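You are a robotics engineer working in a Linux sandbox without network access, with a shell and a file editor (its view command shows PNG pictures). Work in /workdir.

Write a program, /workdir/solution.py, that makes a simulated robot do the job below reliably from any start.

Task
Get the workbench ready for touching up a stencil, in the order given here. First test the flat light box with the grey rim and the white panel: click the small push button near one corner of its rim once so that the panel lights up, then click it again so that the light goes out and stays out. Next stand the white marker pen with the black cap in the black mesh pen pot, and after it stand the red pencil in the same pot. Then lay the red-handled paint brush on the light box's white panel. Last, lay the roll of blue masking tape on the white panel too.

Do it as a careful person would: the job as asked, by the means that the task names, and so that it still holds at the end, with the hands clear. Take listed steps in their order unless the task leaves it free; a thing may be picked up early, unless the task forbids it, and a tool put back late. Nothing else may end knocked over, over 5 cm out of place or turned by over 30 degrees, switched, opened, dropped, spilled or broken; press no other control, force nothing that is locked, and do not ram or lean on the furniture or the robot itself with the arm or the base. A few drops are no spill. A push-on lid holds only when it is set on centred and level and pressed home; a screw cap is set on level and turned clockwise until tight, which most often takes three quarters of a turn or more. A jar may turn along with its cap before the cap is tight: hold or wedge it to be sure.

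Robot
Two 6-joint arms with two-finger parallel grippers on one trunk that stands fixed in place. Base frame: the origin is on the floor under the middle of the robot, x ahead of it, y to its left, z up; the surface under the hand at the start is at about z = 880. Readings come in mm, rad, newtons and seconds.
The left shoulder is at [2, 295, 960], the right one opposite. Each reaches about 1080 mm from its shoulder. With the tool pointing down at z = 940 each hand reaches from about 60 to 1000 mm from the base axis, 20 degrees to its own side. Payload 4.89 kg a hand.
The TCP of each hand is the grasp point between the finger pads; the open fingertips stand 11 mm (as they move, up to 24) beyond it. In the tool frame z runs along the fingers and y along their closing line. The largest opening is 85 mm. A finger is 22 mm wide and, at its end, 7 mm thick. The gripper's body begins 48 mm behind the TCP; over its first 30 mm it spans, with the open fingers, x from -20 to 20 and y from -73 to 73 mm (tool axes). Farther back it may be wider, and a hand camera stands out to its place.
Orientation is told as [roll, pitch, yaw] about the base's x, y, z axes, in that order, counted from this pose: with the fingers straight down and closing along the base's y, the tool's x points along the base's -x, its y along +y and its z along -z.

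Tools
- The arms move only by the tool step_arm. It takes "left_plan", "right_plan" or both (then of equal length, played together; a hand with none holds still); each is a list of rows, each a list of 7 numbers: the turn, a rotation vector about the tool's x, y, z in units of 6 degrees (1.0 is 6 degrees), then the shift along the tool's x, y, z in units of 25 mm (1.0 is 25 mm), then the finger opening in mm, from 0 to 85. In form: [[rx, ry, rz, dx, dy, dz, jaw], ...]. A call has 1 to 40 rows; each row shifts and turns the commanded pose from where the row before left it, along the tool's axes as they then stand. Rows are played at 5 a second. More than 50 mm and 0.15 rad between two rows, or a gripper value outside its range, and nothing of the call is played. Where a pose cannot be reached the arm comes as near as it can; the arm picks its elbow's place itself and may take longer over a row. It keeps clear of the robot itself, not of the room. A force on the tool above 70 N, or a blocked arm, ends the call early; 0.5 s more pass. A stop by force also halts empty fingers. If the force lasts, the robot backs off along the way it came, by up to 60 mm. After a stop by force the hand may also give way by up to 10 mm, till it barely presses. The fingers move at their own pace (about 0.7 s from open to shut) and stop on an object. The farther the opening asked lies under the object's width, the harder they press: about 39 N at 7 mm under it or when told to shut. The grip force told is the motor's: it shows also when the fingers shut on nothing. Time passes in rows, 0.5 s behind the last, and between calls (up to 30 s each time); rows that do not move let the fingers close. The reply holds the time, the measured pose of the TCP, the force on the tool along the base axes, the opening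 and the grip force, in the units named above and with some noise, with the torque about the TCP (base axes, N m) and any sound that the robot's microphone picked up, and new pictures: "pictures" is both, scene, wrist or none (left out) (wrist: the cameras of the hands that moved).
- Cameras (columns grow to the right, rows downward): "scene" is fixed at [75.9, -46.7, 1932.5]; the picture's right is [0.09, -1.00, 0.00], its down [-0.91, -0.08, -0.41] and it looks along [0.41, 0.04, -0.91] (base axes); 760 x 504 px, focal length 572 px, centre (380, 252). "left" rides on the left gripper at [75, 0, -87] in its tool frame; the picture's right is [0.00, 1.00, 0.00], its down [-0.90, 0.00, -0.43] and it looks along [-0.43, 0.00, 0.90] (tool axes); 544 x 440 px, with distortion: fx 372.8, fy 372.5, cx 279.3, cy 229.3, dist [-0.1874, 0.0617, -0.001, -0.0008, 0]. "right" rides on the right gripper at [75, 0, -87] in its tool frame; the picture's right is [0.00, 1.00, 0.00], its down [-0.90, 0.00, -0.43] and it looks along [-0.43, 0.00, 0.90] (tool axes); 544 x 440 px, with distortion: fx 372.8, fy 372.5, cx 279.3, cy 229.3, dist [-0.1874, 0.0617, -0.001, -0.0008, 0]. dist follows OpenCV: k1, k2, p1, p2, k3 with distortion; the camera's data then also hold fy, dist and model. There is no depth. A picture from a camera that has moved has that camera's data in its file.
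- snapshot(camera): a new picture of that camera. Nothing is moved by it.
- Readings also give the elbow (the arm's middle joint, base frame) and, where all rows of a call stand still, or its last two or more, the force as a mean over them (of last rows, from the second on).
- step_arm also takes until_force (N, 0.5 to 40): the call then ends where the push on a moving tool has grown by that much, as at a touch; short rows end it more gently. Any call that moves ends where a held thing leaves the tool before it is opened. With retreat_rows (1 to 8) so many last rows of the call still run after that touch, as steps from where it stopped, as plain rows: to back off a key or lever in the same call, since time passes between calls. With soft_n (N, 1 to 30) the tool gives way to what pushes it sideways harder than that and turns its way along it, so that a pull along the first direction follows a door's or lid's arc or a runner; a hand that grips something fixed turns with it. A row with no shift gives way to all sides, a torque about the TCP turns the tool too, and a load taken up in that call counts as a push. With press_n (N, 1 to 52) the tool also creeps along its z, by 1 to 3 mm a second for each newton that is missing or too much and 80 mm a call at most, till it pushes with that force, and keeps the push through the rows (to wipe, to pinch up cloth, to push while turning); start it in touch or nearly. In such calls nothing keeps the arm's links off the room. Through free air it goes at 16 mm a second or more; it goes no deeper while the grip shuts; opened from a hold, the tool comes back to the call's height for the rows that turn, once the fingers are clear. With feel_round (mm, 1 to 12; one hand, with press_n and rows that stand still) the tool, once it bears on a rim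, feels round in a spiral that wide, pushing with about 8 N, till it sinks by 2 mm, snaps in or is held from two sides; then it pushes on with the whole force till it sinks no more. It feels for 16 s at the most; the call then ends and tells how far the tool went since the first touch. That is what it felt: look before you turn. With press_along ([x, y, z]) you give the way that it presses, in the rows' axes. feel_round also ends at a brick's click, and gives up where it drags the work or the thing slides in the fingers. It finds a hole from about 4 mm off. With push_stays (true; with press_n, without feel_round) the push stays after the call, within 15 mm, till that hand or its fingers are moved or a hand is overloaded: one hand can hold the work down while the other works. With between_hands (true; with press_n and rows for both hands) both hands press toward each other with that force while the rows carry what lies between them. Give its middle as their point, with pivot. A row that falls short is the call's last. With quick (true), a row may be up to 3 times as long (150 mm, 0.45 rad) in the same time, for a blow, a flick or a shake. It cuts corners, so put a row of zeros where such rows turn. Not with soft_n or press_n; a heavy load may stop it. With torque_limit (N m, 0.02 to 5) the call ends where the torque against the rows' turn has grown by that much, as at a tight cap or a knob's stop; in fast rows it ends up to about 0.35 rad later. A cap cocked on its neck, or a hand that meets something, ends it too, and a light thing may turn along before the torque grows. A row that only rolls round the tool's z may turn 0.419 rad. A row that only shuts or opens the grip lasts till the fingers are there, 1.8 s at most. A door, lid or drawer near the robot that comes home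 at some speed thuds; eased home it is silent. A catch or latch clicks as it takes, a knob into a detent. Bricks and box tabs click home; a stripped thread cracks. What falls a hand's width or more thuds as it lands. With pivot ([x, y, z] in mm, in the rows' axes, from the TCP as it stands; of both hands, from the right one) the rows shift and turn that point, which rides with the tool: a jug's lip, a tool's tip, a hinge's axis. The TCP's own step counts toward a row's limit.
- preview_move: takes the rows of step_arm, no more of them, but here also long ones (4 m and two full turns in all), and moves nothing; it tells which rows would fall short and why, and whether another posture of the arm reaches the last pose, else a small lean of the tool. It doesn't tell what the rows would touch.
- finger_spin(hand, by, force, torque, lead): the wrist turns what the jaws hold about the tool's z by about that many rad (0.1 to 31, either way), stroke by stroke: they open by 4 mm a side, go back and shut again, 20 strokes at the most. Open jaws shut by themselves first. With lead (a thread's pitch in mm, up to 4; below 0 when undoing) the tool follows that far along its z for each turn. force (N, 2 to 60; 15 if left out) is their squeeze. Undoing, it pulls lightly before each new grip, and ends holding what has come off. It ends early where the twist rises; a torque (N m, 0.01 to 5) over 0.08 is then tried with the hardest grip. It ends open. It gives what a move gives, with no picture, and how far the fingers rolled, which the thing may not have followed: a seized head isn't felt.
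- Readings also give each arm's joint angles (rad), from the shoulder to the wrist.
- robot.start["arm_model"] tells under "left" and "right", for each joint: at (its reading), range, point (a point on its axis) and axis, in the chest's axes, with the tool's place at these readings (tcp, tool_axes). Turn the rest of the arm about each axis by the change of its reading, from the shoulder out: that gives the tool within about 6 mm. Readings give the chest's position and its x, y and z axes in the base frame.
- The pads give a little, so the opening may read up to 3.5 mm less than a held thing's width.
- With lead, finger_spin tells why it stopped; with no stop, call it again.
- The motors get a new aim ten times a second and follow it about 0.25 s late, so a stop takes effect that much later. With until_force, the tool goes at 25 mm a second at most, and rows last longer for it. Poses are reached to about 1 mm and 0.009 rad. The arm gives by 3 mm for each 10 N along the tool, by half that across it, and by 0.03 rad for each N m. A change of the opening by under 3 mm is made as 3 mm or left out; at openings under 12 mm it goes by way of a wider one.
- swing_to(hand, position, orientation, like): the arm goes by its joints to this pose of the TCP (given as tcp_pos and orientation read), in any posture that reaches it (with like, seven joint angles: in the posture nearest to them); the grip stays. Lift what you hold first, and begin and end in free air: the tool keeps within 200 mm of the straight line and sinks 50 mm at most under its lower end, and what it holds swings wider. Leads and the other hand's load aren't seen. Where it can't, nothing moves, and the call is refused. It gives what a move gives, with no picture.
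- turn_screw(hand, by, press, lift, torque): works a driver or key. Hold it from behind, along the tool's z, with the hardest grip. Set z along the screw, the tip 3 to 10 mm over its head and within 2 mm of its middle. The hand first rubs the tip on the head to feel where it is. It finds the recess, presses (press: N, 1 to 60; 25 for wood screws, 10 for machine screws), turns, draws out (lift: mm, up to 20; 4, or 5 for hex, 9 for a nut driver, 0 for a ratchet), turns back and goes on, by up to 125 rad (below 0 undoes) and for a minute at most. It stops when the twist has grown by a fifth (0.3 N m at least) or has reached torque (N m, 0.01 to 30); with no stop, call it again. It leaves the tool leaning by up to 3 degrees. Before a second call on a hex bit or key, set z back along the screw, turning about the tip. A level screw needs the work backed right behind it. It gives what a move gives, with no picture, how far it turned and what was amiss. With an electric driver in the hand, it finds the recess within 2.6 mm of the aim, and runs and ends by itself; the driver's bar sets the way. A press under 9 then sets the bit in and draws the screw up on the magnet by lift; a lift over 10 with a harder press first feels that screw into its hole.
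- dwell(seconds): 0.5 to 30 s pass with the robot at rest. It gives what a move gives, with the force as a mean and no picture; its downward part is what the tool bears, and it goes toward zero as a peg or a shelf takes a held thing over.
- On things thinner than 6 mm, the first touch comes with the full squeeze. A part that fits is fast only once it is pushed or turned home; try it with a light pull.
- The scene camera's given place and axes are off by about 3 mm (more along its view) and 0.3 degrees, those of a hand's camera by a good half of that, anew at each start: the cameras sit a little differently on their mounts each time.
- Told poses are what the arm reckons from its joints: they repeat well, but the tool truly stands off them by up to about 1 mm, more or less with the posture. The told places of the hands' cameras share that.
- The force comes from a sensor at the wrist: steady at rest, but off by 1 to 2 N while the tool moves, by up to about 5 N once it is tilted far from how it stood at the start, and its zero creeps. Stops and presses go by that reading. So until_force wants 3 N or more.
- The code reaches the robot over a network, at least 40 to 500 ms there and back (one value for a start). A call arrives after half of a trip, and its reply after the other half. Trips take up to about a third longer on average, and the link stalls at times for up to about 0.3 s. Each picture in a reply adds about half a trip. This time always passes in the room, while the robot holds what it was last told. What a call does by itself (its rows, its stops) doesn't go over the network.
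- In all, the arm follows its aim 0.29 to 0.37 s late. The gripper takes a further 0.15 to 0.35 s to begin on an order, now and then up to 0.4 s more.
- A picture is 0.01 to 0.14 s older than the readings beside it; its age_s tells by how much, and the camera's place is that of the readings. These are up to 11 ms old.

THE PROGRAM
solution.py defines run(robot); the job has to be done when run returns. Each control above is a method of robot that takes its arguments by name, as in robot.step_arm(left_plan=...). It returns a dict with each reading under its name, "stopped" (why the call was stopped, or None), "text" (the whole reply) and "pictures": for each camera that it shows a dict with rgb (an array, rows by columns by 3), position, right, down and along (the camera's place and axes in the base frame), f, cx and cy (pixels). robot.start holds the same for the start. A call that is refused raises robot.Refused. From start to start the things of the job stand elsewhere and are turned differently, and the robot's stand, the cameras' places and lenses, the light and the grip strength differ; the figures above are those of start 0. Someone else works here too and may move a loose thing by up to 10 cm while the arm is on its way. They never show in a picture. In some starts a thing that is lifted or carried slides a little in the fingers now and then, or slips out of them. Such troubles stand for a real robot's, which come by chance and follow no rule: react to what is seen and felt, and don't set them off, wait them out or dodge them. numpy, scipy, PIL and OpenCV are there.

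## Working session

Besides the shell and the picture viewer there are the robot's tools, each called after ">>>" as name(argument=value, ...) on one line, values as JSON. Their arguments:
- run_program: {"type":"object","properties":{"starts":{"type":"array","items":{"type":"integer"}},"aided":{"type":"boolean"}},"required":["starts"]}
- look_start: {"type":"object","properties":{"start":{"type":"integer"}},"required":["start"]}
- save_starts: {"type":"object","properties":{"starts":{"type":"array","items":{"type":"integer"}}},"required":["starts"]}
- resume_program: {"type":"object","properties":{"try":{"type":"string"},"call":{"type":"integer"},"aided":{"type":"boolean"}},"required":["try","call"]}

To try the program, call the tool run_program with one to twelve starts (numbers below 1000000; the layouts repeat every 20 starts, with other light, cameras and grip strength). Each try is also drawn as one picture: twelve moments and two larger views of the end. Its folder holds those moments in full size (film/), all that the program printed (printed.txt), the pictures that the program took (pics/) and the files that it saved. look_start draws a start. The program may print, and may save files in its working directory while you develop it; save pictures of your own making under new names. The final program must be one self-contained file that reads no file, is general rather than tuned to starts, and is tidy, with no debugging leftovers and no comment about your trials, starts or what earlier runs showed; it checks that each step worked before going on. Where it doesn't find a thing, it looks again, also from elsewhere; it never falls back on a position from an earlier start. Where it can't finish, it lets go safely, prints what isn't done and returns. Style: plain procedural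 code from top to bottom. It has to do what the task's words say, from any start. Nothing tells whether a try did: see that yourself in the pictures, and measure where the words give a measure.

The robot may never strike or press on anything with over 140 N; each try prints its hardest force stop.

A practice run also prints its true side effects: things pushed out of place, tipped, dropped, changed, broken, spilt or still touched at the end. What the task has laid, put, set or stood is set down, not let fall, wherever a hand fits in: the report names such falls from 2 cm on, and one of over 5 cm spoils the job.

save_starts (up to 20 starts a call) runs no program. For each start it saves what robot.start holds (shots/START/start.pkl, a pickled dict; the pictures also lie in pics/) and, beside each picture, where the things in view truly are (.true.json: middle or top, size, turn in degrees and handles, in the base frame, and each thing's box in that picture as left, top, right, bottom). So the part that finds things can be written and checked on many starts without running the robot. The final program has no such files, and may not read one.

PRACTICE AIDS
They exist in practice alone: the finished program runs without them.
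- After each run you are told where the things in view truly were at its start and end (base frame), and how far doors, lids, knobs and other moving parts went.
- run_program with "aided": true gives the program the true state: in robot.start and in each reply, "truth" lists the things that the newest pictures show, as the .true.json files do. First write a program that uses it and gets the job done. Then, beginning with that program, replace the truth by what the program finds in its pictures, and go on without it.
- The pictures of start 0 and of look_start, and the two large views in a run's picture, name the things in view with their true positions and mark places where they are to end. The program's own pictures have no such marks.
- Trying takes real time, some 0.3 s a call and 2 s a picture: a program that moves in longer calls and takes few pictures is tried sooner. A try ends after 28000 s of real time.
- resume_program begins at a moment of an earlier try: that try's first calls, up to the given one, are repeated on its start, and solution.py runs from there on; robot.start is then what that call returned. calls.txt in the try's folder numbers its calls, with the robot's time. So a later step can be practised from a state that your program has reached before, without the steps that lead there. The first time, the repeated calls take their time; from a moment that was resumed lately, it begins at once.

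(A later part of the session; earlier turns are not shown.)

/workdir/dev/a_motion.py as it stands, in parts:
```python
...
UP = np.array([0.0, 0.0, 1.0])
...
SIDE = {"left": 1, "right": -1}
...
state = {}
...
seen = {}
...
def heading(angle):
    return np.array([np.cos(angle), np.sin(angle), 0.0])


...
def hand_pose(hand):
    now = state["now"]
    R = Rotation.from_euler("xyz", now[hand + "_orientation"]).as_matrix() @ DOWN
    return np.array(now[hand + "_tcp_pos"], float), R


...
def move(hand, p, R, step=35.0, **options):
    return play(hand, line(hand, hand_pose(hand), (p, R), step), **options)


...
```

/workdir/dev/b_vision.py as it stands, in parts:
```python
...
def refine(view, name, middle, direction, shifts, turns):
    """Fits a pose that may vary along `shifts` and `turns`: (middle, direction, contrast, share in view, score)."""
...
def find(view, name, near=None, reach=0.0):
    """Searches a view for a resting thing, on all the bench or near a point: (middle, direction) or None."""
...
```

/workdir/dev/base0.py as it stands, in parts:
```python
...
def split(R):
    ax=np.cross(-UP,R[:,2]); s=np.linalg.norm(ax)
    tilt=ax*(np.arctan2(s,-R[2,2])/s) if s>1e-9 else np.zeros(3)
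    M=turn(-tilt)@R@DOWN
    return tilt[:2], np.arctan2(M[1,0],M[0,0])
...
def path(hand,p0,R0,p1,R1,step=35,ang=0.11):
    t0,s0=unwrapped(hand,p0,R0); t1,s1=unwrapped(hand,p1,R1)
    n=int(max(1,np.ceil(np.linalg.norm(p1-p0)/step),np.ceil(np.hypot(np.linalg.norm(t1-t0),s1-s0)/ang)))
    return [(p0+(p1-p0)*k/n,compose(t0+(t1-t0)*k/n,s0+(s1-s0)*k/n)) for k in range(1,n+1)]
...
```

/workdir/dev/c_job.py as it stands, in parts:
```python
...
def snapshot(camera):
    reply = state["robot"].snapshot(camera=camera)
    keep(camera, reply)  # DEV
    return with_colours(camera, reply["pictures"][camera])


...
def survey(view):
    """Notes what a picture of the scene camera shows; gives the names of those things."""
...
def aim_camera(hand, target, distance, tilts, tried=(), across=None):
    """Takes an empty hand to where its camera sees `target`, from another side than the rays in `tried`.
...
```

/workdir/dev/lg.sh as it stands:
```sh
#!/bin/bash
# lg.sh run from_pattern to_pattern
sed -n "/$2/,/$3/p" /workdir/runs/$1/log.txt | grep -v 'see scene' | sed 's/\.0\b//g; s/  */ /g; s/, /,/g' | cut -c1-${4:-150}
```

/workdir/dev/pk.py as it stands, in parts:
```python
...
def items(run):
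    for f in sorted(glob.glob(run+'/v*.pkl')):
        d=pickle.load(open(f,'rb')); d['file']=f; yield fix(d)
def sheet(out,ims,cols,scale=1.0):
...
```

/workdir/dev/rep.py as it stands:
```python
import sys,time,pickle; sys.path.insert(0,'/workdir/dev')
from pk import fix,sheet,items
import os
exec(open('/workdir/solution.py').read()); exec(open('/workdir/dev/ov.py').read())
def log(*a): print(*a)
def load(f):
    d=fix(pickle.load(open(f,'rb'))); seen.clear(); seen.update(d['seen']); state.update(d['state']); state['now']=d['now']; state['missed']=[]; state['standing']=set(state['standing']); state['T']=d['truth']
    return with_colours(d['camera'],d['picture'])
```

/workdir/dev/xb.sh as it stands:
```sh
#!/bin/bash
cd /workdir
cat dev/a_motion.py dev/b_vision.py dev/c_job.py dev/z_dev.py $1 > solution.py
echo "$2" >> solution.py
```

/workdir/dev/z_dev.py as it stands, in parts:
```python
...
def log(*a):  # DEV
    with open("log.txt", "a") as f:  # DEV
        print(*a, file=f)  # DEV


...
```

```bash
cd /workdir; sed -n '/STEP pencil/,$p' runs/020_start100/log.txt | grep -vE 'see scene (box|iron|pot|brush|tape)' | sed 's/\.0\b//g; s/  */ /g; s/, /,/g' | cut -c1-130 | head -60; echo =========; dev/lg.sh 020_start102 'STEP tape' 'STEP final' 170 | head -70
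```

```text
STEP pencil
PIC 11 scene
 see scene pencil (0.78,0.53) ([417,427,884],[-0.26,-0.97,0]) 
 see any marker standing (0.73,1) ([425,101,946],[0.48,0.19,0.86]) 
grasp pencil left [432.1 483. 907.2] [-0.13 -0.48 -0.87] [-0.22 -0.84 0.5 ] 27.6
 route left 15 11.2 [74,31] 1121
 t115 l [444.9 531.7 994.2] err [-0. 0.3 0.4] F [1.1,-0.7,0] jaw 27.6 0.1 
PIC 12 left
 see left pencil (0.39,0.47) None 
 route left 15 11.6 [31,64] 1130
 t120 l [ 420.2 345.8 1131. ] err [0.2 0.8 1. ] F [-0.2,-0.1,0.3] jaw 27.6 0 
PIC 13 scene
 see any pencil standing (0,1) None 
 see scene pencil (0.77,0.53) ([417,427,884],[-0.26,-0.97,0]) 
 see any marker standing (0.72,1) ([425,101,946],[0.48,0.19,0.86]) 
grasp pencil left [432.1 483. 907.2] [-0.13 -0.48 -0.87] [-0.22 -0.84 0.5 ] 27.6
 route left 15 11.2 [65,31] 1122
 t129 l [445.4 531.3 993.5] err [ 0.5 -0.1 -0.3] F [1,0,0.3] jaw 27.6 0.1 
PIC 14 left
 see left pencil (0.38,0.53) None 
 route left 15 11.6 [31,64] 1130
 t134 l [ 419.8 344.6 1129.8] err [-0.2 -0.4 -0.2] F [0.3,-0.4,-0.4] jaw 27.6 0.1 
PIC 15 scene
 see any pencil standing (0.04,1) None 
 see scene pencil (0.78,0.53) ([417,427,884],[-0.25,-0.97,0]) 
 see any marker standing (0.73,1) ([425,101,946],[0.48,0.19,0.86]) 
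grasp pencil left [432.1 483. 907.2] [-0.13 -0.48 -0.87] [-0.22 -0.84 0.5 ] 27.6
 route left 15 11.2 [64,31] 1121
 t143 l [445.3 531.6 993.9] err [0.4 0.2 0.1] F [-0.2,-0.3,0.3] jaw 27.6 0 
PIC 16 left
 see left pencil (0.39,0.47) None 
 route left 15 11.7 [31,64] 1130
 t147 l [ 420.9 345.6 1129.7] err [ 0.9 0.6 -0.3] F [-0.4,0.4,-0.4] jaw 27.6 0 
PIC 17 scene
 see any pencil standing (0.02,1) None 
 see scene pencil (0.78,0.53) ([417,427,884],[-0.26,-0.97,0]) 
 see any marker standing (0.73,1) ([425,101,946],[0.48,0.19,0.86]) 
grasp pencil left [432.1 483. 907.2] [-0.13 -0.48 -0.87] [-0.22 -0.84 0.5 ] 27.6
 route left 15 11.2 [64,31] 1121
 t156 l [444.6 530.9 993.9] err [-0.3 -0.5 0.1] F [-0.2,-0.3,0] jaw 27.6 0.1 
PIC 18 left
 see left pencil (0.36,0.53) None 
 route left 15 11.6 [31,64] 1130
 t161 l [ 420.3 344.9 1129.8] err [ 0.3 -0.1 -0.2] F [0.4,0.1,-0.1] jaw 27.6 0.2 
PIC 19 scene
 see any pencil standing (-0.01,1) None 
 see scene pencil (0.78,0.53) ([417,427,884],[-0.26,-0.97,0]) 
 see any marker standing (0.73,1) ([425,101,946],[0.48,0.19,0.86]) 
grasp pencil left [432.1 483. 907.2] [-0.13 -0.48 -0.87] [-0.22 -0.84 0.5 ] 27.6
 route left 15 11.2 [64,31] 1121
 t170 l [445.6 531.4 994.7] err [0.7 0. 0.9] F [0.2,0.2,0.4] jaw 27.6 0.1 
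PIC 20 left
 see left pencil (0.35,0.53) None 
 route left 15 11.6 [31,64] 1130
 t174 l [ 420.6 345.7 1129.9] err [ 0.6 0.7 -0.1] F [-0.1,0.3,0.3] jaw 27.6 0 
PIC 21 scene
 see any pencil standing (0,1) None 
 see scene pencil (0.78,0.53) ([417,426,884],[-0.26,-0.97,0]) 
 see any marker standing (0.73,1) ([425,101,946],[0.48,0.19,0.86]) 
grasp pencil left [432.1 483. 907.2] [-0.13 -0.48 -0.87] [-0.22 -0.84 0.5 ] 27.6
=========
STEP tape
 route right 13 34.3 [59,104] 1130
 t230 r [ 418.3 -344.8 1127.9] err [-1.7 0.2 -2.1] F [-0.1,0.1,0.5] jaw 74 0.2 
 t231 r [ 420.5 -345.3 1130.4] err [ 0.5 -0.3 0.4] F [-0.1,-0.1,0.3] jaw 74 0 
PIC 22 scene
 see any marker standing (0.76,1) ([412,84,947],[0.47,-0.1,0.87]) 
 see any pencil standing (0.76,1) ([421,95,960],[-0.52,0.06,-0.85]) 
grasp tape left [277.7 248.5 914.4] [-0. -0. -1.] [-1. 0. 0.] 38
 route left 6 24.6 [74,99] 1111
 t237 l [ 277.1 248.4 1014.8] err [-0.6 -0.1 0.4] F [0.1,-0.2,0] jaw 38 0.1 
PIC 23 left
 see left tape (1,0.9) ([274,199,905],[0.03,-0.2,0.98]) 
grasp tape left [274. 149.9 911.4] [-0.03 0.2 -0.98] [-1. 0. 0.03] 38
 route left 4 45.7 [68,70] 1013
 t240 l [ 277.9 129.9 1009.3] err [ 0.7 -0.3 -0.1] F [-0.2,0,0.3] jaw 38 0.1 
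PIC 24 left
 see left tape (0.95,0.95) ([274,199,904],[0.04,-0.22,0.97]) 
grasp tape left [274.7 149.6 909.3] [-0.04 0.22 -0.97] [-1. 0. 0.05] 38
 t243 l [ 279.1 126.9 1007.1] err [-0. -0.4 0.4] F [0.1,0,-0.3] jaw 38 0 
 t248 l [275.2 148.4 916.4] err [ 0.2 0.6 -0.7] F [-0.3,-0.2,0.1] jaw 38 0 
PIC 25 left
 see left tape low (1,0.45) ([275,199,903],[0.03,-0.22,0.98]) 
 t250 l [274. 149.7 909.7] err [-0.7 0.1 0.4] F [-0.1,0.1,-0.1] jaw 37.6 0.1 
 t252 l [275.1 150.2 909.9] err [1.1 0.5 0.2] F [4.1,1.7,0.4] jaw 16.8 44.2 
 t255 l [278. 153. 928.3] err [ 2.9 2.8 -99.2] F [1.7,0.5,-1.2] jaw 16.8 45.5 stopped in row 8 (left hand): the force on the tool passed its limit at 80 N (the readings a
 t256 l [280.2 155.5 929.5] err [2.2 2.5 1.2] F [2.4,1.2,-0.7] jaw 16.4 45.1 
 route left 30 6.2 [21,35] 974
 t265 l [667.3 -57.8 976.5] err [-2. 0.9 9.7] F [-9.9,0.7,18.5] jaw 23.2 45.2 
 t266 l [670.3 -58.9 967.2] err [ 1. -0.2 0.4] F [-9.3,0.8,18.3] jaw 26 45.2 
 t268 l [671.3 -58.2 962.8] err [ 2. 0.5 41. ] F [-4.6,1.5,5.7] jaw 26 44.2 stopped in row 6 (left hand): the force on the tool changed by as much as was asked; the comma
 t270 l [671.3 -58.1 963. ] err [0. 0.1 0.2] F [-3.9,1.7,5.8] jaw 25.6 44.7 
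 t271 l [671.6 -57.6 963.9] err [ 2.3 1.1 42.1] F [-3.3,0.3,4.7] jaw 24.8 45 stopped in row 5 (left hand): the force on the tool changed by as much as was asked; the comm
 t273 l [671.6 -57.7 964.1] err [ 0. -0.1 0.2] F [-3.1,0.1,5] jaw 24.8 44.6 
laid at 32.3
PIC 26 scene
 see any marker standing (0.27,0.12) None 
 see any pencil standing (0.27,0.12) None 
 t278 l [670.5 -58.6 967.4] err [1.2 0.1 0.6] F [-1.8,0.9,4.6] jaw 24.8 44.7 
 route left 3 17.4 [2,32] 967
 t280 l [ 669. -107.8 966.7] err [-0.6 0.9 -0.1] F [-2,4.1,4.5] jaw 22.4 44.7 
 t281 l [ 668.9 -107.8 967.3] err [-0.7 0.9 45.5] F [-2.5,2.7,3.6] jaw 22 44.5 stopped in row 4 (left hand): the force on the tool changed by as much as was asked; the co
 t283 l [ 668.7 -108.3 967.7] err [-0.2 -0.5 0.4] F [-2,3.1,4.4] jaw 22 45 
 t285 l [ 669.2 -107.7 966.4] err [-0.4 1. 44.6] F [-1.8,0.3,2.7] jaw 22 45.1 stopped in row 6 (left hand): the force on the tool changed by as much as was asked; the com
 t286 l [ 669.1 -107.9 966.6] err [-0.1 -0.2 0.2] F [-1.5,0.3,2.8] jaw 21.6 44.8 
laid at 34.8
PIC 27 scene
 see any marker standing (0,0) None 
 see any pencil standing (0,0) None 
 t291 l [ 669.1 -108.2 968.5] err [-0.5 0.5 1.7] F [-3.4,2.4,5.2] jaw 21.6 44.6 
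 route left 9 10.2 [33,32] 968
 t294 l [710.3 -86. 964.3] err [ 1.3 -1.4 -2.5] F [0.6,-0.5,3] jaw 21.2 44.8 
 t295 l [708.2 -84.2 966.3] err [-0.8 0.4 -0.5] F [0.7,-0.3,2.3] jaw 20 44.5 
 t297 l [708. -84.1 966. ] err [-1. 0.5 44.2] F [0.2,0.3,1.9] jaw 20 44.2 stopped in row 4 (left hand): the force on the tool changed by as much as was asked; the command
 t298 l [707.9 -84.8 966.1] err [-0.1 -0.7 0.1] F [0.4,-1.9,2.1] jaw 19.2 44.8 
 t303 l [707.2 -83.8 941.7] err [-1.8 0.8 19.9] F [-0.2,-1.6,3] jaw 18.8 44.3 stopped in row 17 (left hand): the force on the tool changed by as much as was asked; the co
 t304 l [708. -83.9 941.3] err [ 0.8 -0.1 -0.4] F [-1,-0.7,2.7] jaw 18.8 44.5 
laid at 9.5
PIC 28 scene
 see any marker standing (0.27,0.34) None 
 see any pencil standing (0.27,0.34) None 
 t310 l [708.1 -84.4 940.7] err [ 0.1 -0.5 -0.6] F [-0.5,-0.3,0.4] jaw 40.4 0.1 
 t313 l [ 708.1 -84.5 1041. ] err [ 0.4 -0.1 0.3] F [-0.6,0.1,0.6] jaw 40.4 0.1 
PIC 29 left
 see left tape (1,0.9) ([672,-63,923],[0.12,-0.11,0.99]) 
STEP final
```

View /workdir/runs/020_start102/film.png

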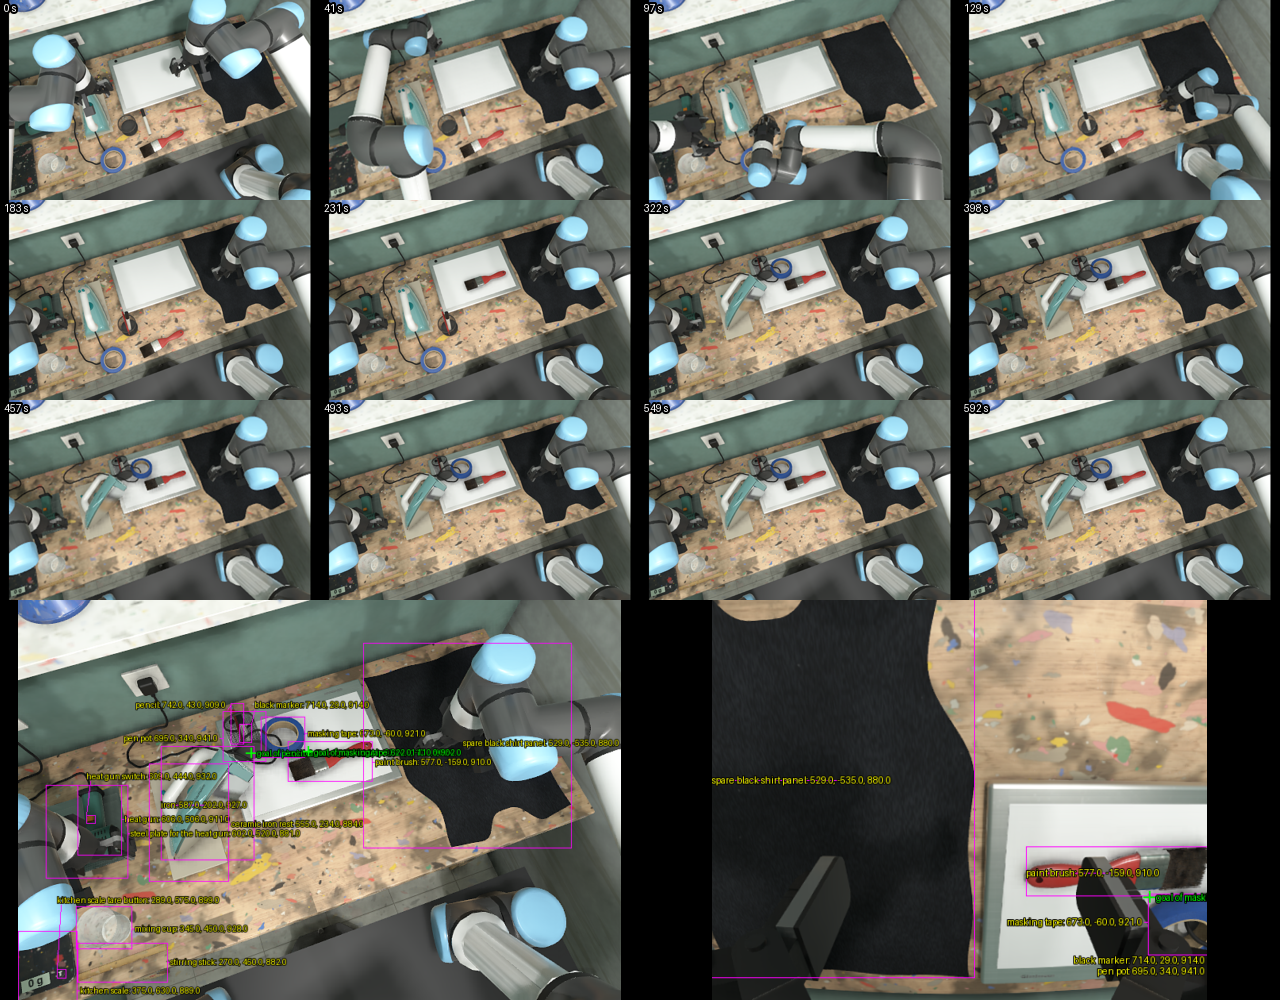

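```bash
cd /workdir && cat dev/x_lift.py dev/x_tape.py; cat dev/ov.py dev/pk.py; grep -n " 2[45][0-9]\.[0-9] s" runs/020_start102/calls.txt; grep -n "pencil" runs/020_start100/log.txt | head -8; cat > /tmp/t.py <<'E'
exec(open('/workdir/dev/rep.py').read())
a=load('/workdir/runs/020_start100/v011.pkl'); print(seen.get('pencil')); f=find(a,'pencil'); 
for x in state['fits']: print(x[0].round(),x[1].round(2),np.round(x[2:],2))
r=refine(a,'pencil',np.array([306,-275,884.]),heading(np.radians(6+90)),3*np.eye(3)[:2],[[0.04,0,0],[0,0.04,0]]); print(r)
r=refine(a,'pencil',np.array([306,-275,884.]),heading(np.radians(6)),3*np.eye(3)[:2],[[0.04,0,0],[0,0.04,0]]); print(r)
b=load('/workdir/runs/020_start100/v012.pkl'); c=load('/workdir/runs/020_start102/v025.pkl'); d=load('/workdir/runs/020_start102/v024.pkl')
ims=[cv2.resize(v['rgb'],(760,504)) if v is a else cv2.copyMakeBorder(v['rgb'],0,64,0,216,0) for v in (a,b,d,c)]
cv2.imwrite('/workdir/tmp_sheet.png',np.vstack([np.hstack(ims[:2]),np.hstack(ims[2:])])[...,::-1])
E
python3 /tmp/t.py
```

```text
def run(robot):
    seen.clear()
    state.update({"robot": robot, "now": robot.start, "jaw": {"left": 0.0, "right": 85.0}, "held": dict.fromkeys(SIDE),
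                  "tint": dict.fromkeys(["scene", *SIDE], np.ones(3)), "standing": [], "missed": [], "was lit": False})
    p, R = hand_pose("left")
    for by, rot in MOVES:
        p, R = p + np.array(by, float), turn(np.radians(rot)) @ R
        move("left", p, R, step=STEP)
        reply = robot.snapshot(camera="left")
        iron = [t["centre"] for t in reply.get("truth") or [] if t["name"] == "iron"]
        print(int(p[2]), state["now"]["left_wrist_force"], state["now"]["left_opening"], *iron)


def run(robot):
    seen.clear()
    state.update(robot=robot, now=robot.start, jaw={"left": 85, "right": 85}, load={"left": None, "right": None})
    for hand in SIDE:
        assert park(hand)
    look("scene", list(NAMES))
    m,d=seen["tape"]
    t=np.radians(58); hd=heading(np.radians(80))
    R=tool_axes(-UP,np.sin(t)*hd-np.cos(t)*UP)
    state["jaw"]["right"]=85
    print(travel("right", np.array([*(m-hd*150)[:2],965.]), R))
    look("right",[])
    along=unit(np.cross(d,heading(np.radians(85))))
    along=-heading(0); along=unit(along-d*(along@d))
    wall=m+np.cross(d,along)*47*np.sign(np.cross(d,along)[1])
    p=wall+d*(12.5-20+23.9); Rt=tool_axes(along,-d)
    state["jaw"]["left"]=40
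    assert travel("left",p+70*d,Rt,["tape"])
    move("left",p,Rt,step=5,until_force=5)
    set_jaw("left",0)
    look("right",[])
    for k in range(8):
        shift("left",15*UP,step=3)
        robot.dwell(seconds=1); state["now"]=robot.dwell(seconds=1)
        print(k,state["now"]["left_wrist_force"],state["now"]["left_wrist_torque"],state["now"]["left_opening"])
        look("right",[]); print(state["T"].get("masking tape"),state["T"].get("iron cord",{}).get("corners"))
def overlay(view,name,fit,im=None,col=(255,0,255)):
    if im is None: im=view['rgb'].copy()
    m,d=fit[:2]; colours,edges=OUTLINES[name]
    if name=='tape': first,third=np.cross([0,1,0],d),d
    else: first,third=d,(view['position']-m if name in PENS else UP)
    second=np.cross(third,first); A=np.stack([unit(first),unit(second),unit(np.cross(first,second))])
    P=edges[:,:,0].reshape(-1,3)@A+m; c,r,_=project(view,P)
    for x,y in zip(c,r): cv2.circle(im,(int(x*16),int(y*16)),20,col,-1,cv2.LINE_AA,4)
    return im
import sys,pickle,glob,cv2,numpy as np
def fix(d):
    if 'png' in d['picture']: d['picture']['rgb']=cv2.imdecode(d['picture']['png'],1)
    return d
def items(run):
    for f in sorted(glob.glob(run+'/v*.pkl')):
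        d=pickle.load(open(f,'rb')); d['file']=f; yield fix(d)
def sheet(out,ims,cols,scale=1.0):
    H=max(i.shape[0] for _,i in ims);W=max(i.shape[1] for _,i in ims);t=[]
    for l,i in ims:
        c=np.zeros((H,W,3),np.uint8);c[:i.shape[0],:i.shape[1]]=i[:,:,::-1]
        c=cv2.resize(c,None,fx=scale,fy=scale,interpolation=cv2.INTER_AREA if scale<1 else cv2.INTER_CUBIC)
        cv2.putText(c,l,(4,14),0,0.45,(0,255,255),1);t.append(c)
    while len(t)%cols:t.append(np.zeros_like(t[0]))
    cv2.imwrite(out,np.vstack([np.hstack(t[i:i+cols]) for i in range(0,len(t),cols)]))
86:86 240.3 s step_arm
87:87 240.6 s snapshot
88:88 242.7 s step_arm
89:89 247.5 s step_arm
90:90 247.7 s snapshot
91:91 249.8 s step_arm
92:92 252.3 s step_arm
93:93 254.6 s step_arm
94:94 256.4 s step_arm
11:    see scene pencil  (0.78, 0.53) ([417.0, 427.0, 884.0], [-0.26, -0.97, 0.0]) 
43:    see scene pencil  (0.77, 0.53) ([417.0, 427.0, 884.0], [-0.26, -0.97, 0.0]) 
84:STEP pencil
89:    see scene pencil  (0.78, 0.53) ([417.0, 427.0, 884.0], [-0.26, -0.97, 0.0]) 
93:grasp pencil left [432.1 483.  907.2] [-0.13 -0.48 -0.87] [-0.22 -0.84  0.5 ] 27.6
97:    see left pencil  (0.39, 0.47) None 
101:    see any pencil standing (0.0, 1.0) None 
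105:    see scene pencil  (0.77, 0.53) ([417.0, 427.0, 884.0], [-0.26, -0.97, 0.0]) 
(array([417.1377262 , 426.55988061, 883.8       ]), array([-0.256244  , -0.96661213,  0.        ]))
[417. 427. 884.] [-0.26 -0.97  0.  ] [0.78 0.53 0.25]
[414. 415. 884.] [0.26 0.97 0.  ] [0.6  0.68 0.22]
[409. 396. 884.] [-0.25 -0.97  0.  ] [0.53 0.68 0.19]
[408. 394. 884.] [0.25 0.97 0.  ] [0.46 0.79 0.17]
[417. 427. 884.] [-0.26 -0.97  0.  ] [0.78 0.53 0.25]
(array([ 303.70156217, -283.92792246,  884.        ]), array([1.85534953e-04, 9.99999983e-01, 0.00000000e+00]), np.float32(0.0), np.float64(0.2631578947368421), np.float32(-0.052622907))
(array([ 309.30740383, -269.96537721,  884.        ]), array([0.99429808, 0.10663639, 0.        ]), np.float32(1.0), np.float64(0.05263157894736842), np.float32(0.04210046))
```

View /workdir/tmp_sheet.png

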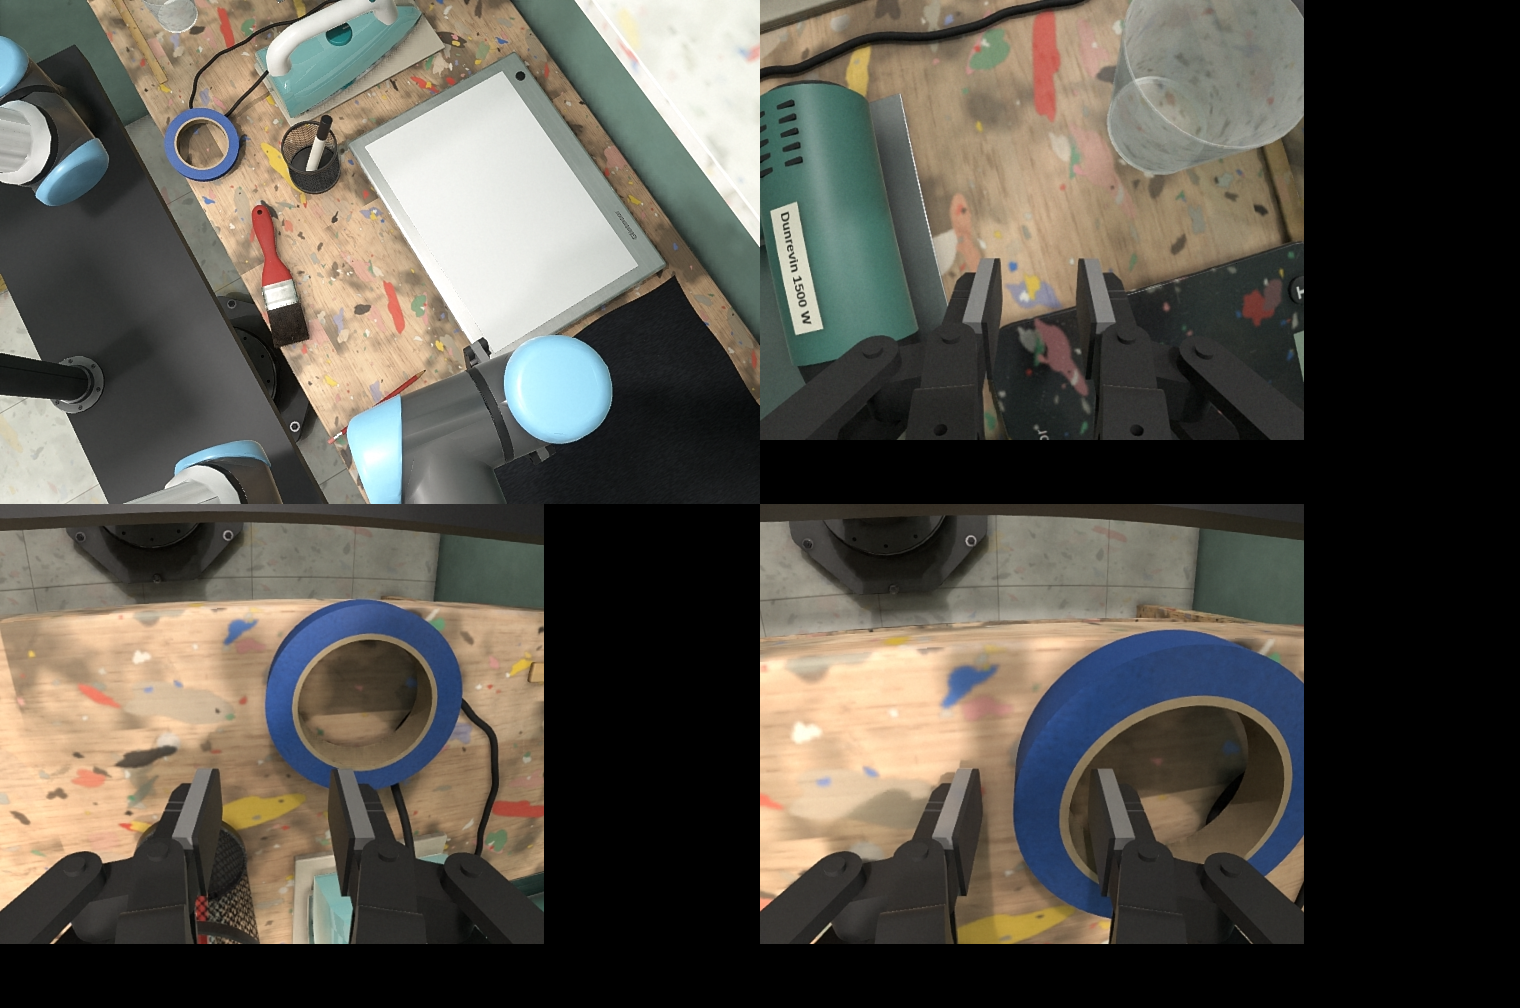

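```bash
cd /workdir && python3 - <<'E'
import re,glob,numpy as np,collections
S=collections.defaultdict(list)
for d in sorted(glob.glob('runs/01[2-4]_*')+glob.glob('runs/020_*')):
    if d.endswith('start100') or d.endswith('start102'): continue
    txt=open(d+'/log.txt').read()
    for m in re.finditer(r'see (\w+) (\w+) (\w*) \(([-\d.]+), ([-\d.]+)\) (\S)',txt):
        cam='scene' if m[1]=='scene' else 'any' if m[1]=='any' else 'hand'
        S[cam,m[2],m[3],m[6]!='N'].append((float(m[4]),float(m[5]),d[5:]))
    pre=txt.split('grasp marker')[0]
    if not re.search(r'see scene iron  \([^)]*\) \(',pre): print('iron unseen before marker',d, bool(re.search(r'see scene iron  \([^)]*\) \(',txt)), re.findall(r'see scene iron  (\([^)]*\))',pre))
for k in sorted(S):
    a=np.array([x[:2] for x in S[k]])
    print(k,len(a),'contrast',np.percentile(a[:,0],[0,5,50,100]).round(2),'share',np.percentile(a[:,1],[0,5,50]).round(2))
E
cat > dev/x_lift.py <<'E'


def run(robot):
    seen.clear()
    state.update({"robot": robot, "now": robot.start, "jaw": {"left": 0.0, "right": 85.0}, "held": dict.fromkeys(SIDE),
                  "tint": dict.fromkeys(["scene", *SIDE], np.ones(3)), "standing": set(), "missed": []})
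    survey(snapshot("scene"))
    p, R = hand_pose("left")
    seen["pot"] = (np.array([400., 90, 880]), heading(0))
    print(aim_camera("right", p + [0, 60, 50], 330, (55, 45, 35), across=np.array([0, 1., 0])))
    snapshot("right")
    for k in range(NSTEP):
        p = p + RISE * UP
        for _ in range(3):
            stop = move("left", p, R, step=3)
            if stop:
                print("stop", stop[:200])
            else:
                break
        state["now"] = robot.dwell(seconds=0.6)
        snapshot("right")
        print(int(hand_pose("left")[0][2]), state["now"]["left_wrist_force"], state["now"]["left_wrist_torque"], state["now"]["left_opening"], state["T"].get("iron", {}).get("centre"))
E
dev/xb.sh dev/x_lift.py 'NSTEP=12; RISE=15'
```

```text
('any', 'marker', 'standing', False) 22 contrast [0.23 0.24 0.29 0.81] share [0.14 0.26 1.  ]
('any', 'marker', 'standing', True) 277 contrast [0.31 0.46 0.72 0.89] share [0.39 1.   1.  ]
('any', 'pencil', 'standing', False) 11 contrast [-0.01 -0.    0.5   0.81] share [0.14 0.18 1.  ]
('any', 'pencil', 'standing', True) 243 contrast [0.6  0.65 0.82 1.  ] share [0.42 1.   1.  ]
('hand', 'brush', '', True) 140 contrast [0.51 0.59 0.76 0.99] share [0.39 0.44 1.  ]
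('hand', 'brush', 'low', False) 4 contrast [0.14 0.16 0.3  0.39] share [0.33 0.34 0.53]
('hand', 'brush', 'low', True) 44 contrast [0.46 0.52 0.8  0.91] share [0.56 0.73 0.78]
('hand', 'button', '', True) 123 contrast [1. 1. 1. 1.] share [1. 1. 1.]
('hand', 'marker', '', False) 5 contrast [0.23 0.23 0.28 0.32] share [0.39 0.43 0.67]
('hand', 'marker', '', True) 49 contrast [0.64 0.71 0.87 0.95] share [0.61 0.78 1.  ]
('hand', 'marker', 'held', True) 40 contrast [0.47 0.49 0.8  1.  ] share [0.39 0.39 0.56]
('hand', 'marker', 'low', True) 40 contrast [0.73 0.75 0.82 0.88] share [0.94 0.94 0.94]
('hand', 'pencil', '', True) 83 contrast [0.63 0.72 0.96 1.  ] share [0.37 0.47 1.  ]
('hand', 'pencil', 'held', True) 43 contrast [0.54 0.57 0.93 1.  ] share [0.63 0.63 0.74]
('hand', 'pencil', 'low', True) 44 contrast [0.55 0.66 0.93 0.99] share [0.58 0.89 0.95]
('hand', 'pot', '', True) 96 contrast [0.54 0.68 0.79 0.89] share [0.36 0.36 1.  ]
('hand', 'tape', '', True) 123 contrast [0.94 0.95 1.   1.  ] share [0.55 0.9  0.9 ]
('hand', 'tape', 'low', True) 39 contrast [1. 1. 1. 1.] share [0.45 0.45 0.5 ]
('scene', 'box', '', True) 334 contrast [0.49 0.61 0.84 0.99] share [0.7  0.75 1.  ]
('scene', 'brush', '', True) 295 contrast [0.71 0.74 0.85 1.  ] share [0.72 1.   1.  ]
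('scene', 'iron', '', False) 12 contrast [0.82 0.87 0.96 1.  ] share [0.1  0.13 0.25]
('scene', 'iron', '', True) 322 contrast [0.38 0.46 0.55 0.95] share [0.4  0.55 1.  ]
('scene', 'marker', '', False) 6 contrast [1. 1. 1. 1.] share [0.06 0.06 0.06]
('scene', 'marker', '', True) 81 contrast [0.92 0.92 0.95 1.  ] share [1. 1. 1.]
('scene', 'pencil', '', False) 4 contrast [0.47 0.47 0.48 0.48] share [1. 1. 1.]
('scene', 'pencil', '', True) 119 contrast [0.76 0.84 0.95 1.  ] share [0.42 1.   1.  ]
('scene', 'pot', '', False) 5 contrast [0.39 0.4  0.45 0.48] share [1. 1. 1.]
('scene', 'pot', '', True) 329 contrast [0.47 0.57 0.69 0.89] share [0.5 1.  1. ]
('scene', 'tape', '', True) 295 contrast [0.71 0.76 0.96 1.  ] share [1. 1. 1.]
```

>>> resume_program(try="020_start102", call=92, aided=true)

```text
start 102: the program ran to its end; ended at 313 s after 41 calls; force stops 1, the hardest at 87 N; side effects: masking tape is still touched; picture: runs/021_start102/film.png
truly, at the start (base frame, mm): light box power button middle [770.0, 55.0, 902.0], slid to -0.0 (shut 0.0, open 2.0); black marker middle [398.0, 5.0, 888.0], turned 90.0 degrees; pen pot middle [400.0, 90.0, 929.0], turned -21.0 degrees; pencil middle [397.0, -223.0, 884.0], turned 84.0 degrees; paint brush middle [280.0, -37.0, 888.0], turned 98.0 degrees; light box top top [621.0, -110.0, 902.0], turned 90.0 degrees; masking tape middle [277.0, 201.0, 903.0], turned 77.0 degrees; iron heat dial middle [540.0, 235.0, 967.0], turned to 0.0 degrees (shut 0.0, open 270.0); iron middle [555.0, 235.0, 964.0], turned 180.0 degrees; funnel middle [725.0, 210.0, 1492.0], turned -90.0 degrees; marker cap middle [448.0, 5.0, 888.0], turned 90.0 degrees; ceramic iron rest middle [555.0, 235.0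, 884.0], turned 90.0 degrees; iron cord middle [569.0, 293.0, 901.0]; light box middle [630.0, -110.0, 891.0], turned 90.0 degrees; iron plug middle [838.0, 210.0, 1060.0], turned -90.0 degrees; mixing cup middle [345.0, 450.0, 928.0], turned 90.0 degrees
truly, at the end (base frame, mm): light box power button middle [770.0, 55.0, 902.0], slid to -0.0 (shut 0.0, open 2.0); black marker middle [415.0, 84.0, 945.0], turned 0.0 degrees; pen pot middle [400.0, 90.0, 929.0], turned -21.0 degrees; pencil middle [416.0, 96.0, 955.0], turned 174.0 degrees; paint brush middle [576.0, -159.0, 910.0], turned 92.0 degrees; light box top top [621.0, -110.0, 902.0], turned 90.0 degrees; masking tape middle [276.0, 198.0, 1085.0], turned 73.0 degrees; marker cap middle [431.0, 78.0, 993.0], turned 0.0 degrees; iron heat dial middle [544.0, 244.0, 967.0], turned to 0.0 degrees (shut 0.0, open 270.0); iron middle [558.0, 243.0, 964.0], turned 178.0 degrees; ceramic iron rest middle [555.0, 235.0, 884.0], turned 90.0 degrees; iron cord middle [558.0, 279.0, 907.0]; light box middle [630.0, -110.0, 891.0], turned 90.0 degrees; mixing cup middle [345.0, 450.0, 928.0], turned 90.0 degrees; stirring stick middle [270.0, 450.0, 882.0], turned 90.0 degrees; iron plug middle [838.0, 210.0, 1060.0], turned -90.0 degrees
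truly, parts that move: light box power button slides from 0 (shut) to 2 (open) mm: -0 at the start, -0 to 2 on the way, -0 at the end; iron heat dial turns from 0 (shut) to 270 (open) degrees: 0 at the start, 0 to 0 on the way, 0 at the end; heat gun switch slides from 0 (shut) to 12 (open) mm: -0 at the start, -0 to -0 on the way, -0 at the end; kitchen scale tare button slides from 0 (shut) to 2 (open) mm: -0 at the start, -0 to -0 on the way, -0 at the end
[-0.6759963   0.6759963  -0.29096048]
924 [2.6, 1.5, -0.6] [0.0, -0.03, -0.11] 16.8 [562.0, 245.0, 964.0]
940 [-0.7, -0.6, -2.0] [-0.04, -0.05, -0.06] 16.4 [561.0, 245.0, 964.0]
955 [-1.0, -0.6, -2.2] [-0.07, -0.03, -0.03] 16.4 [561.0, 245.0, 964.0]
970 [-0.5, -0.4, -2.4] [-0.08, 0.02, -0.02] 16.4 [561.0, 245.0, 964.0]
984 [1.4, 0.3, -2.9] [-0.11, 0.06, -0.11] 16.4 [561.0, 245.0, 964.0]
1000 [2.7, 1.0, -3.7] [-0.19, 0.1, -0.17] 16.4 [561.0, 245.0, 964.0]
1013 [2.5, 0.6, -4.2] [-0.16, 0.0, -0.22] 16.4 [558.0, 243.0, 964.0]
1030 [-0.3, -0.2, -1.3] [0.02, -0.07, -0.03] 16.4 [558.0, 243.0, 964.0]
1045 [-0.1, 0.2, -1.0] [-0.05, -0.05, -0.02] 16.4 [558.0, 243.0, 964.0]
1059 [-0.1, -1.1, -1.1] [0.13, -0.05, -0.02] 16.4 [558.0, 243.0, 964.0]
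1075 [-0.1, 0.1, -0.8] [-0.04, -0.04, 0.0] 16.4 [558.0, 243.0, 964.0]
1089 [-0.2, -0.3, -0.7] [0.02, -0.07, -0.02] 16.4 [558.0, 243.0, 964.0]
```

```bash
cd /workdir && cat runs/021_start102/printed.txt | grep stop; head -20 runs/021_start102/log.txt | cut -c1-260; python3 - <<'E'
import sys; sys.path.insert(0,'/workdir/dev')
from pk import *
ims=[(str(round(d['now']['left_tcp_pos'][2])),d['picture']['rgb'][40:400,90:450]) for d in items('runs/021_start102') if d['camera']=='right']
sheet('tmp_sheet.png',ims[:12],4,0.95)
E
```

```text
PIC 1 scene
    see scene box  (0.76, 1.0) ([630.0, -109.0, 902.0], [1.0, -0.01, 0.0]) ERR [0. 1. 0.] tilt None/90
    see scene iron  (0.63, 1.0) ([566.0, 248.0, 900.0], [1.0, -0.04, 0.0]) ERR [7. 8.] tilt 0/90
    see scene pot  (0.77, 0.56) ([401.0, 92.0, 880.0], [1.0, 0.0, 0.0]) ERR [1. 2.] tilt 0/90
    see scene marker  (0.77, 0.72) ([420.0, 88.0, 888.0], [1.0, -0.06, 0.0]) ERR [  1.   4. -56.] tilt 20/90
    see scene pencil  (0.83, 0.63) ([429.0, 104.0, 884.0], [-1.0, 0.04, 0.0]) ERR [ 13.   8. -71.] tilt 55/90
    see scene brush  (0.98, 1.0) ([577.0, -159.0, 910.0], [-0.04, 1.0, 0.0]) ERR [ 1. -0.  0.] tilt 0/90
    see scene tape  (0.98, 0.1) None 
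   route right 15 37.6 [104, 58] 1126
  t259 r [ 415.4 -336.7 1127.2] err [ 282.7 -404.5   59.7] F [0.3, 0.2, 0.1] jaw 85.2 0.0 stopped in row 2 (left hand): the force on the tool passed its limit at 87 N (the readings are from after the 
   route right 26 26.5 [105, 46] 1125
  t266 r [ 420.5   65.4 1065.8] err [ 3.2 -2.4 -1.7] F [-0.7, -1.9, 2.8] jaw 85.2 0.2 
  t267 r [ 417.6   67.5 1067.4] err [ 0.3 -0.3 -0.1] F [-0.5, -1.4, 2.7] jaw 85.2 0.1 
PIC 2 right
  t269 l [275.9 150.7 924.8] err [ 0.9  0.6 -0.1] F [2.8, 1.6, -0.5] jaw 16.8 44.7 
PIC 3 right
  t273 l [274.1 149.7 940.1] err [-0.9 -0.4  0.2] F [-0.8, -0.7, -1.8] jaw 16.4 44.5 
PIC 4 right
  t277 l [274.5 149.2 955.6] err [-0.5 -0.9  0.7] F [-1.0, -0.6, -2.4] jaw 16.4 44.7 
PIC 5 right
```

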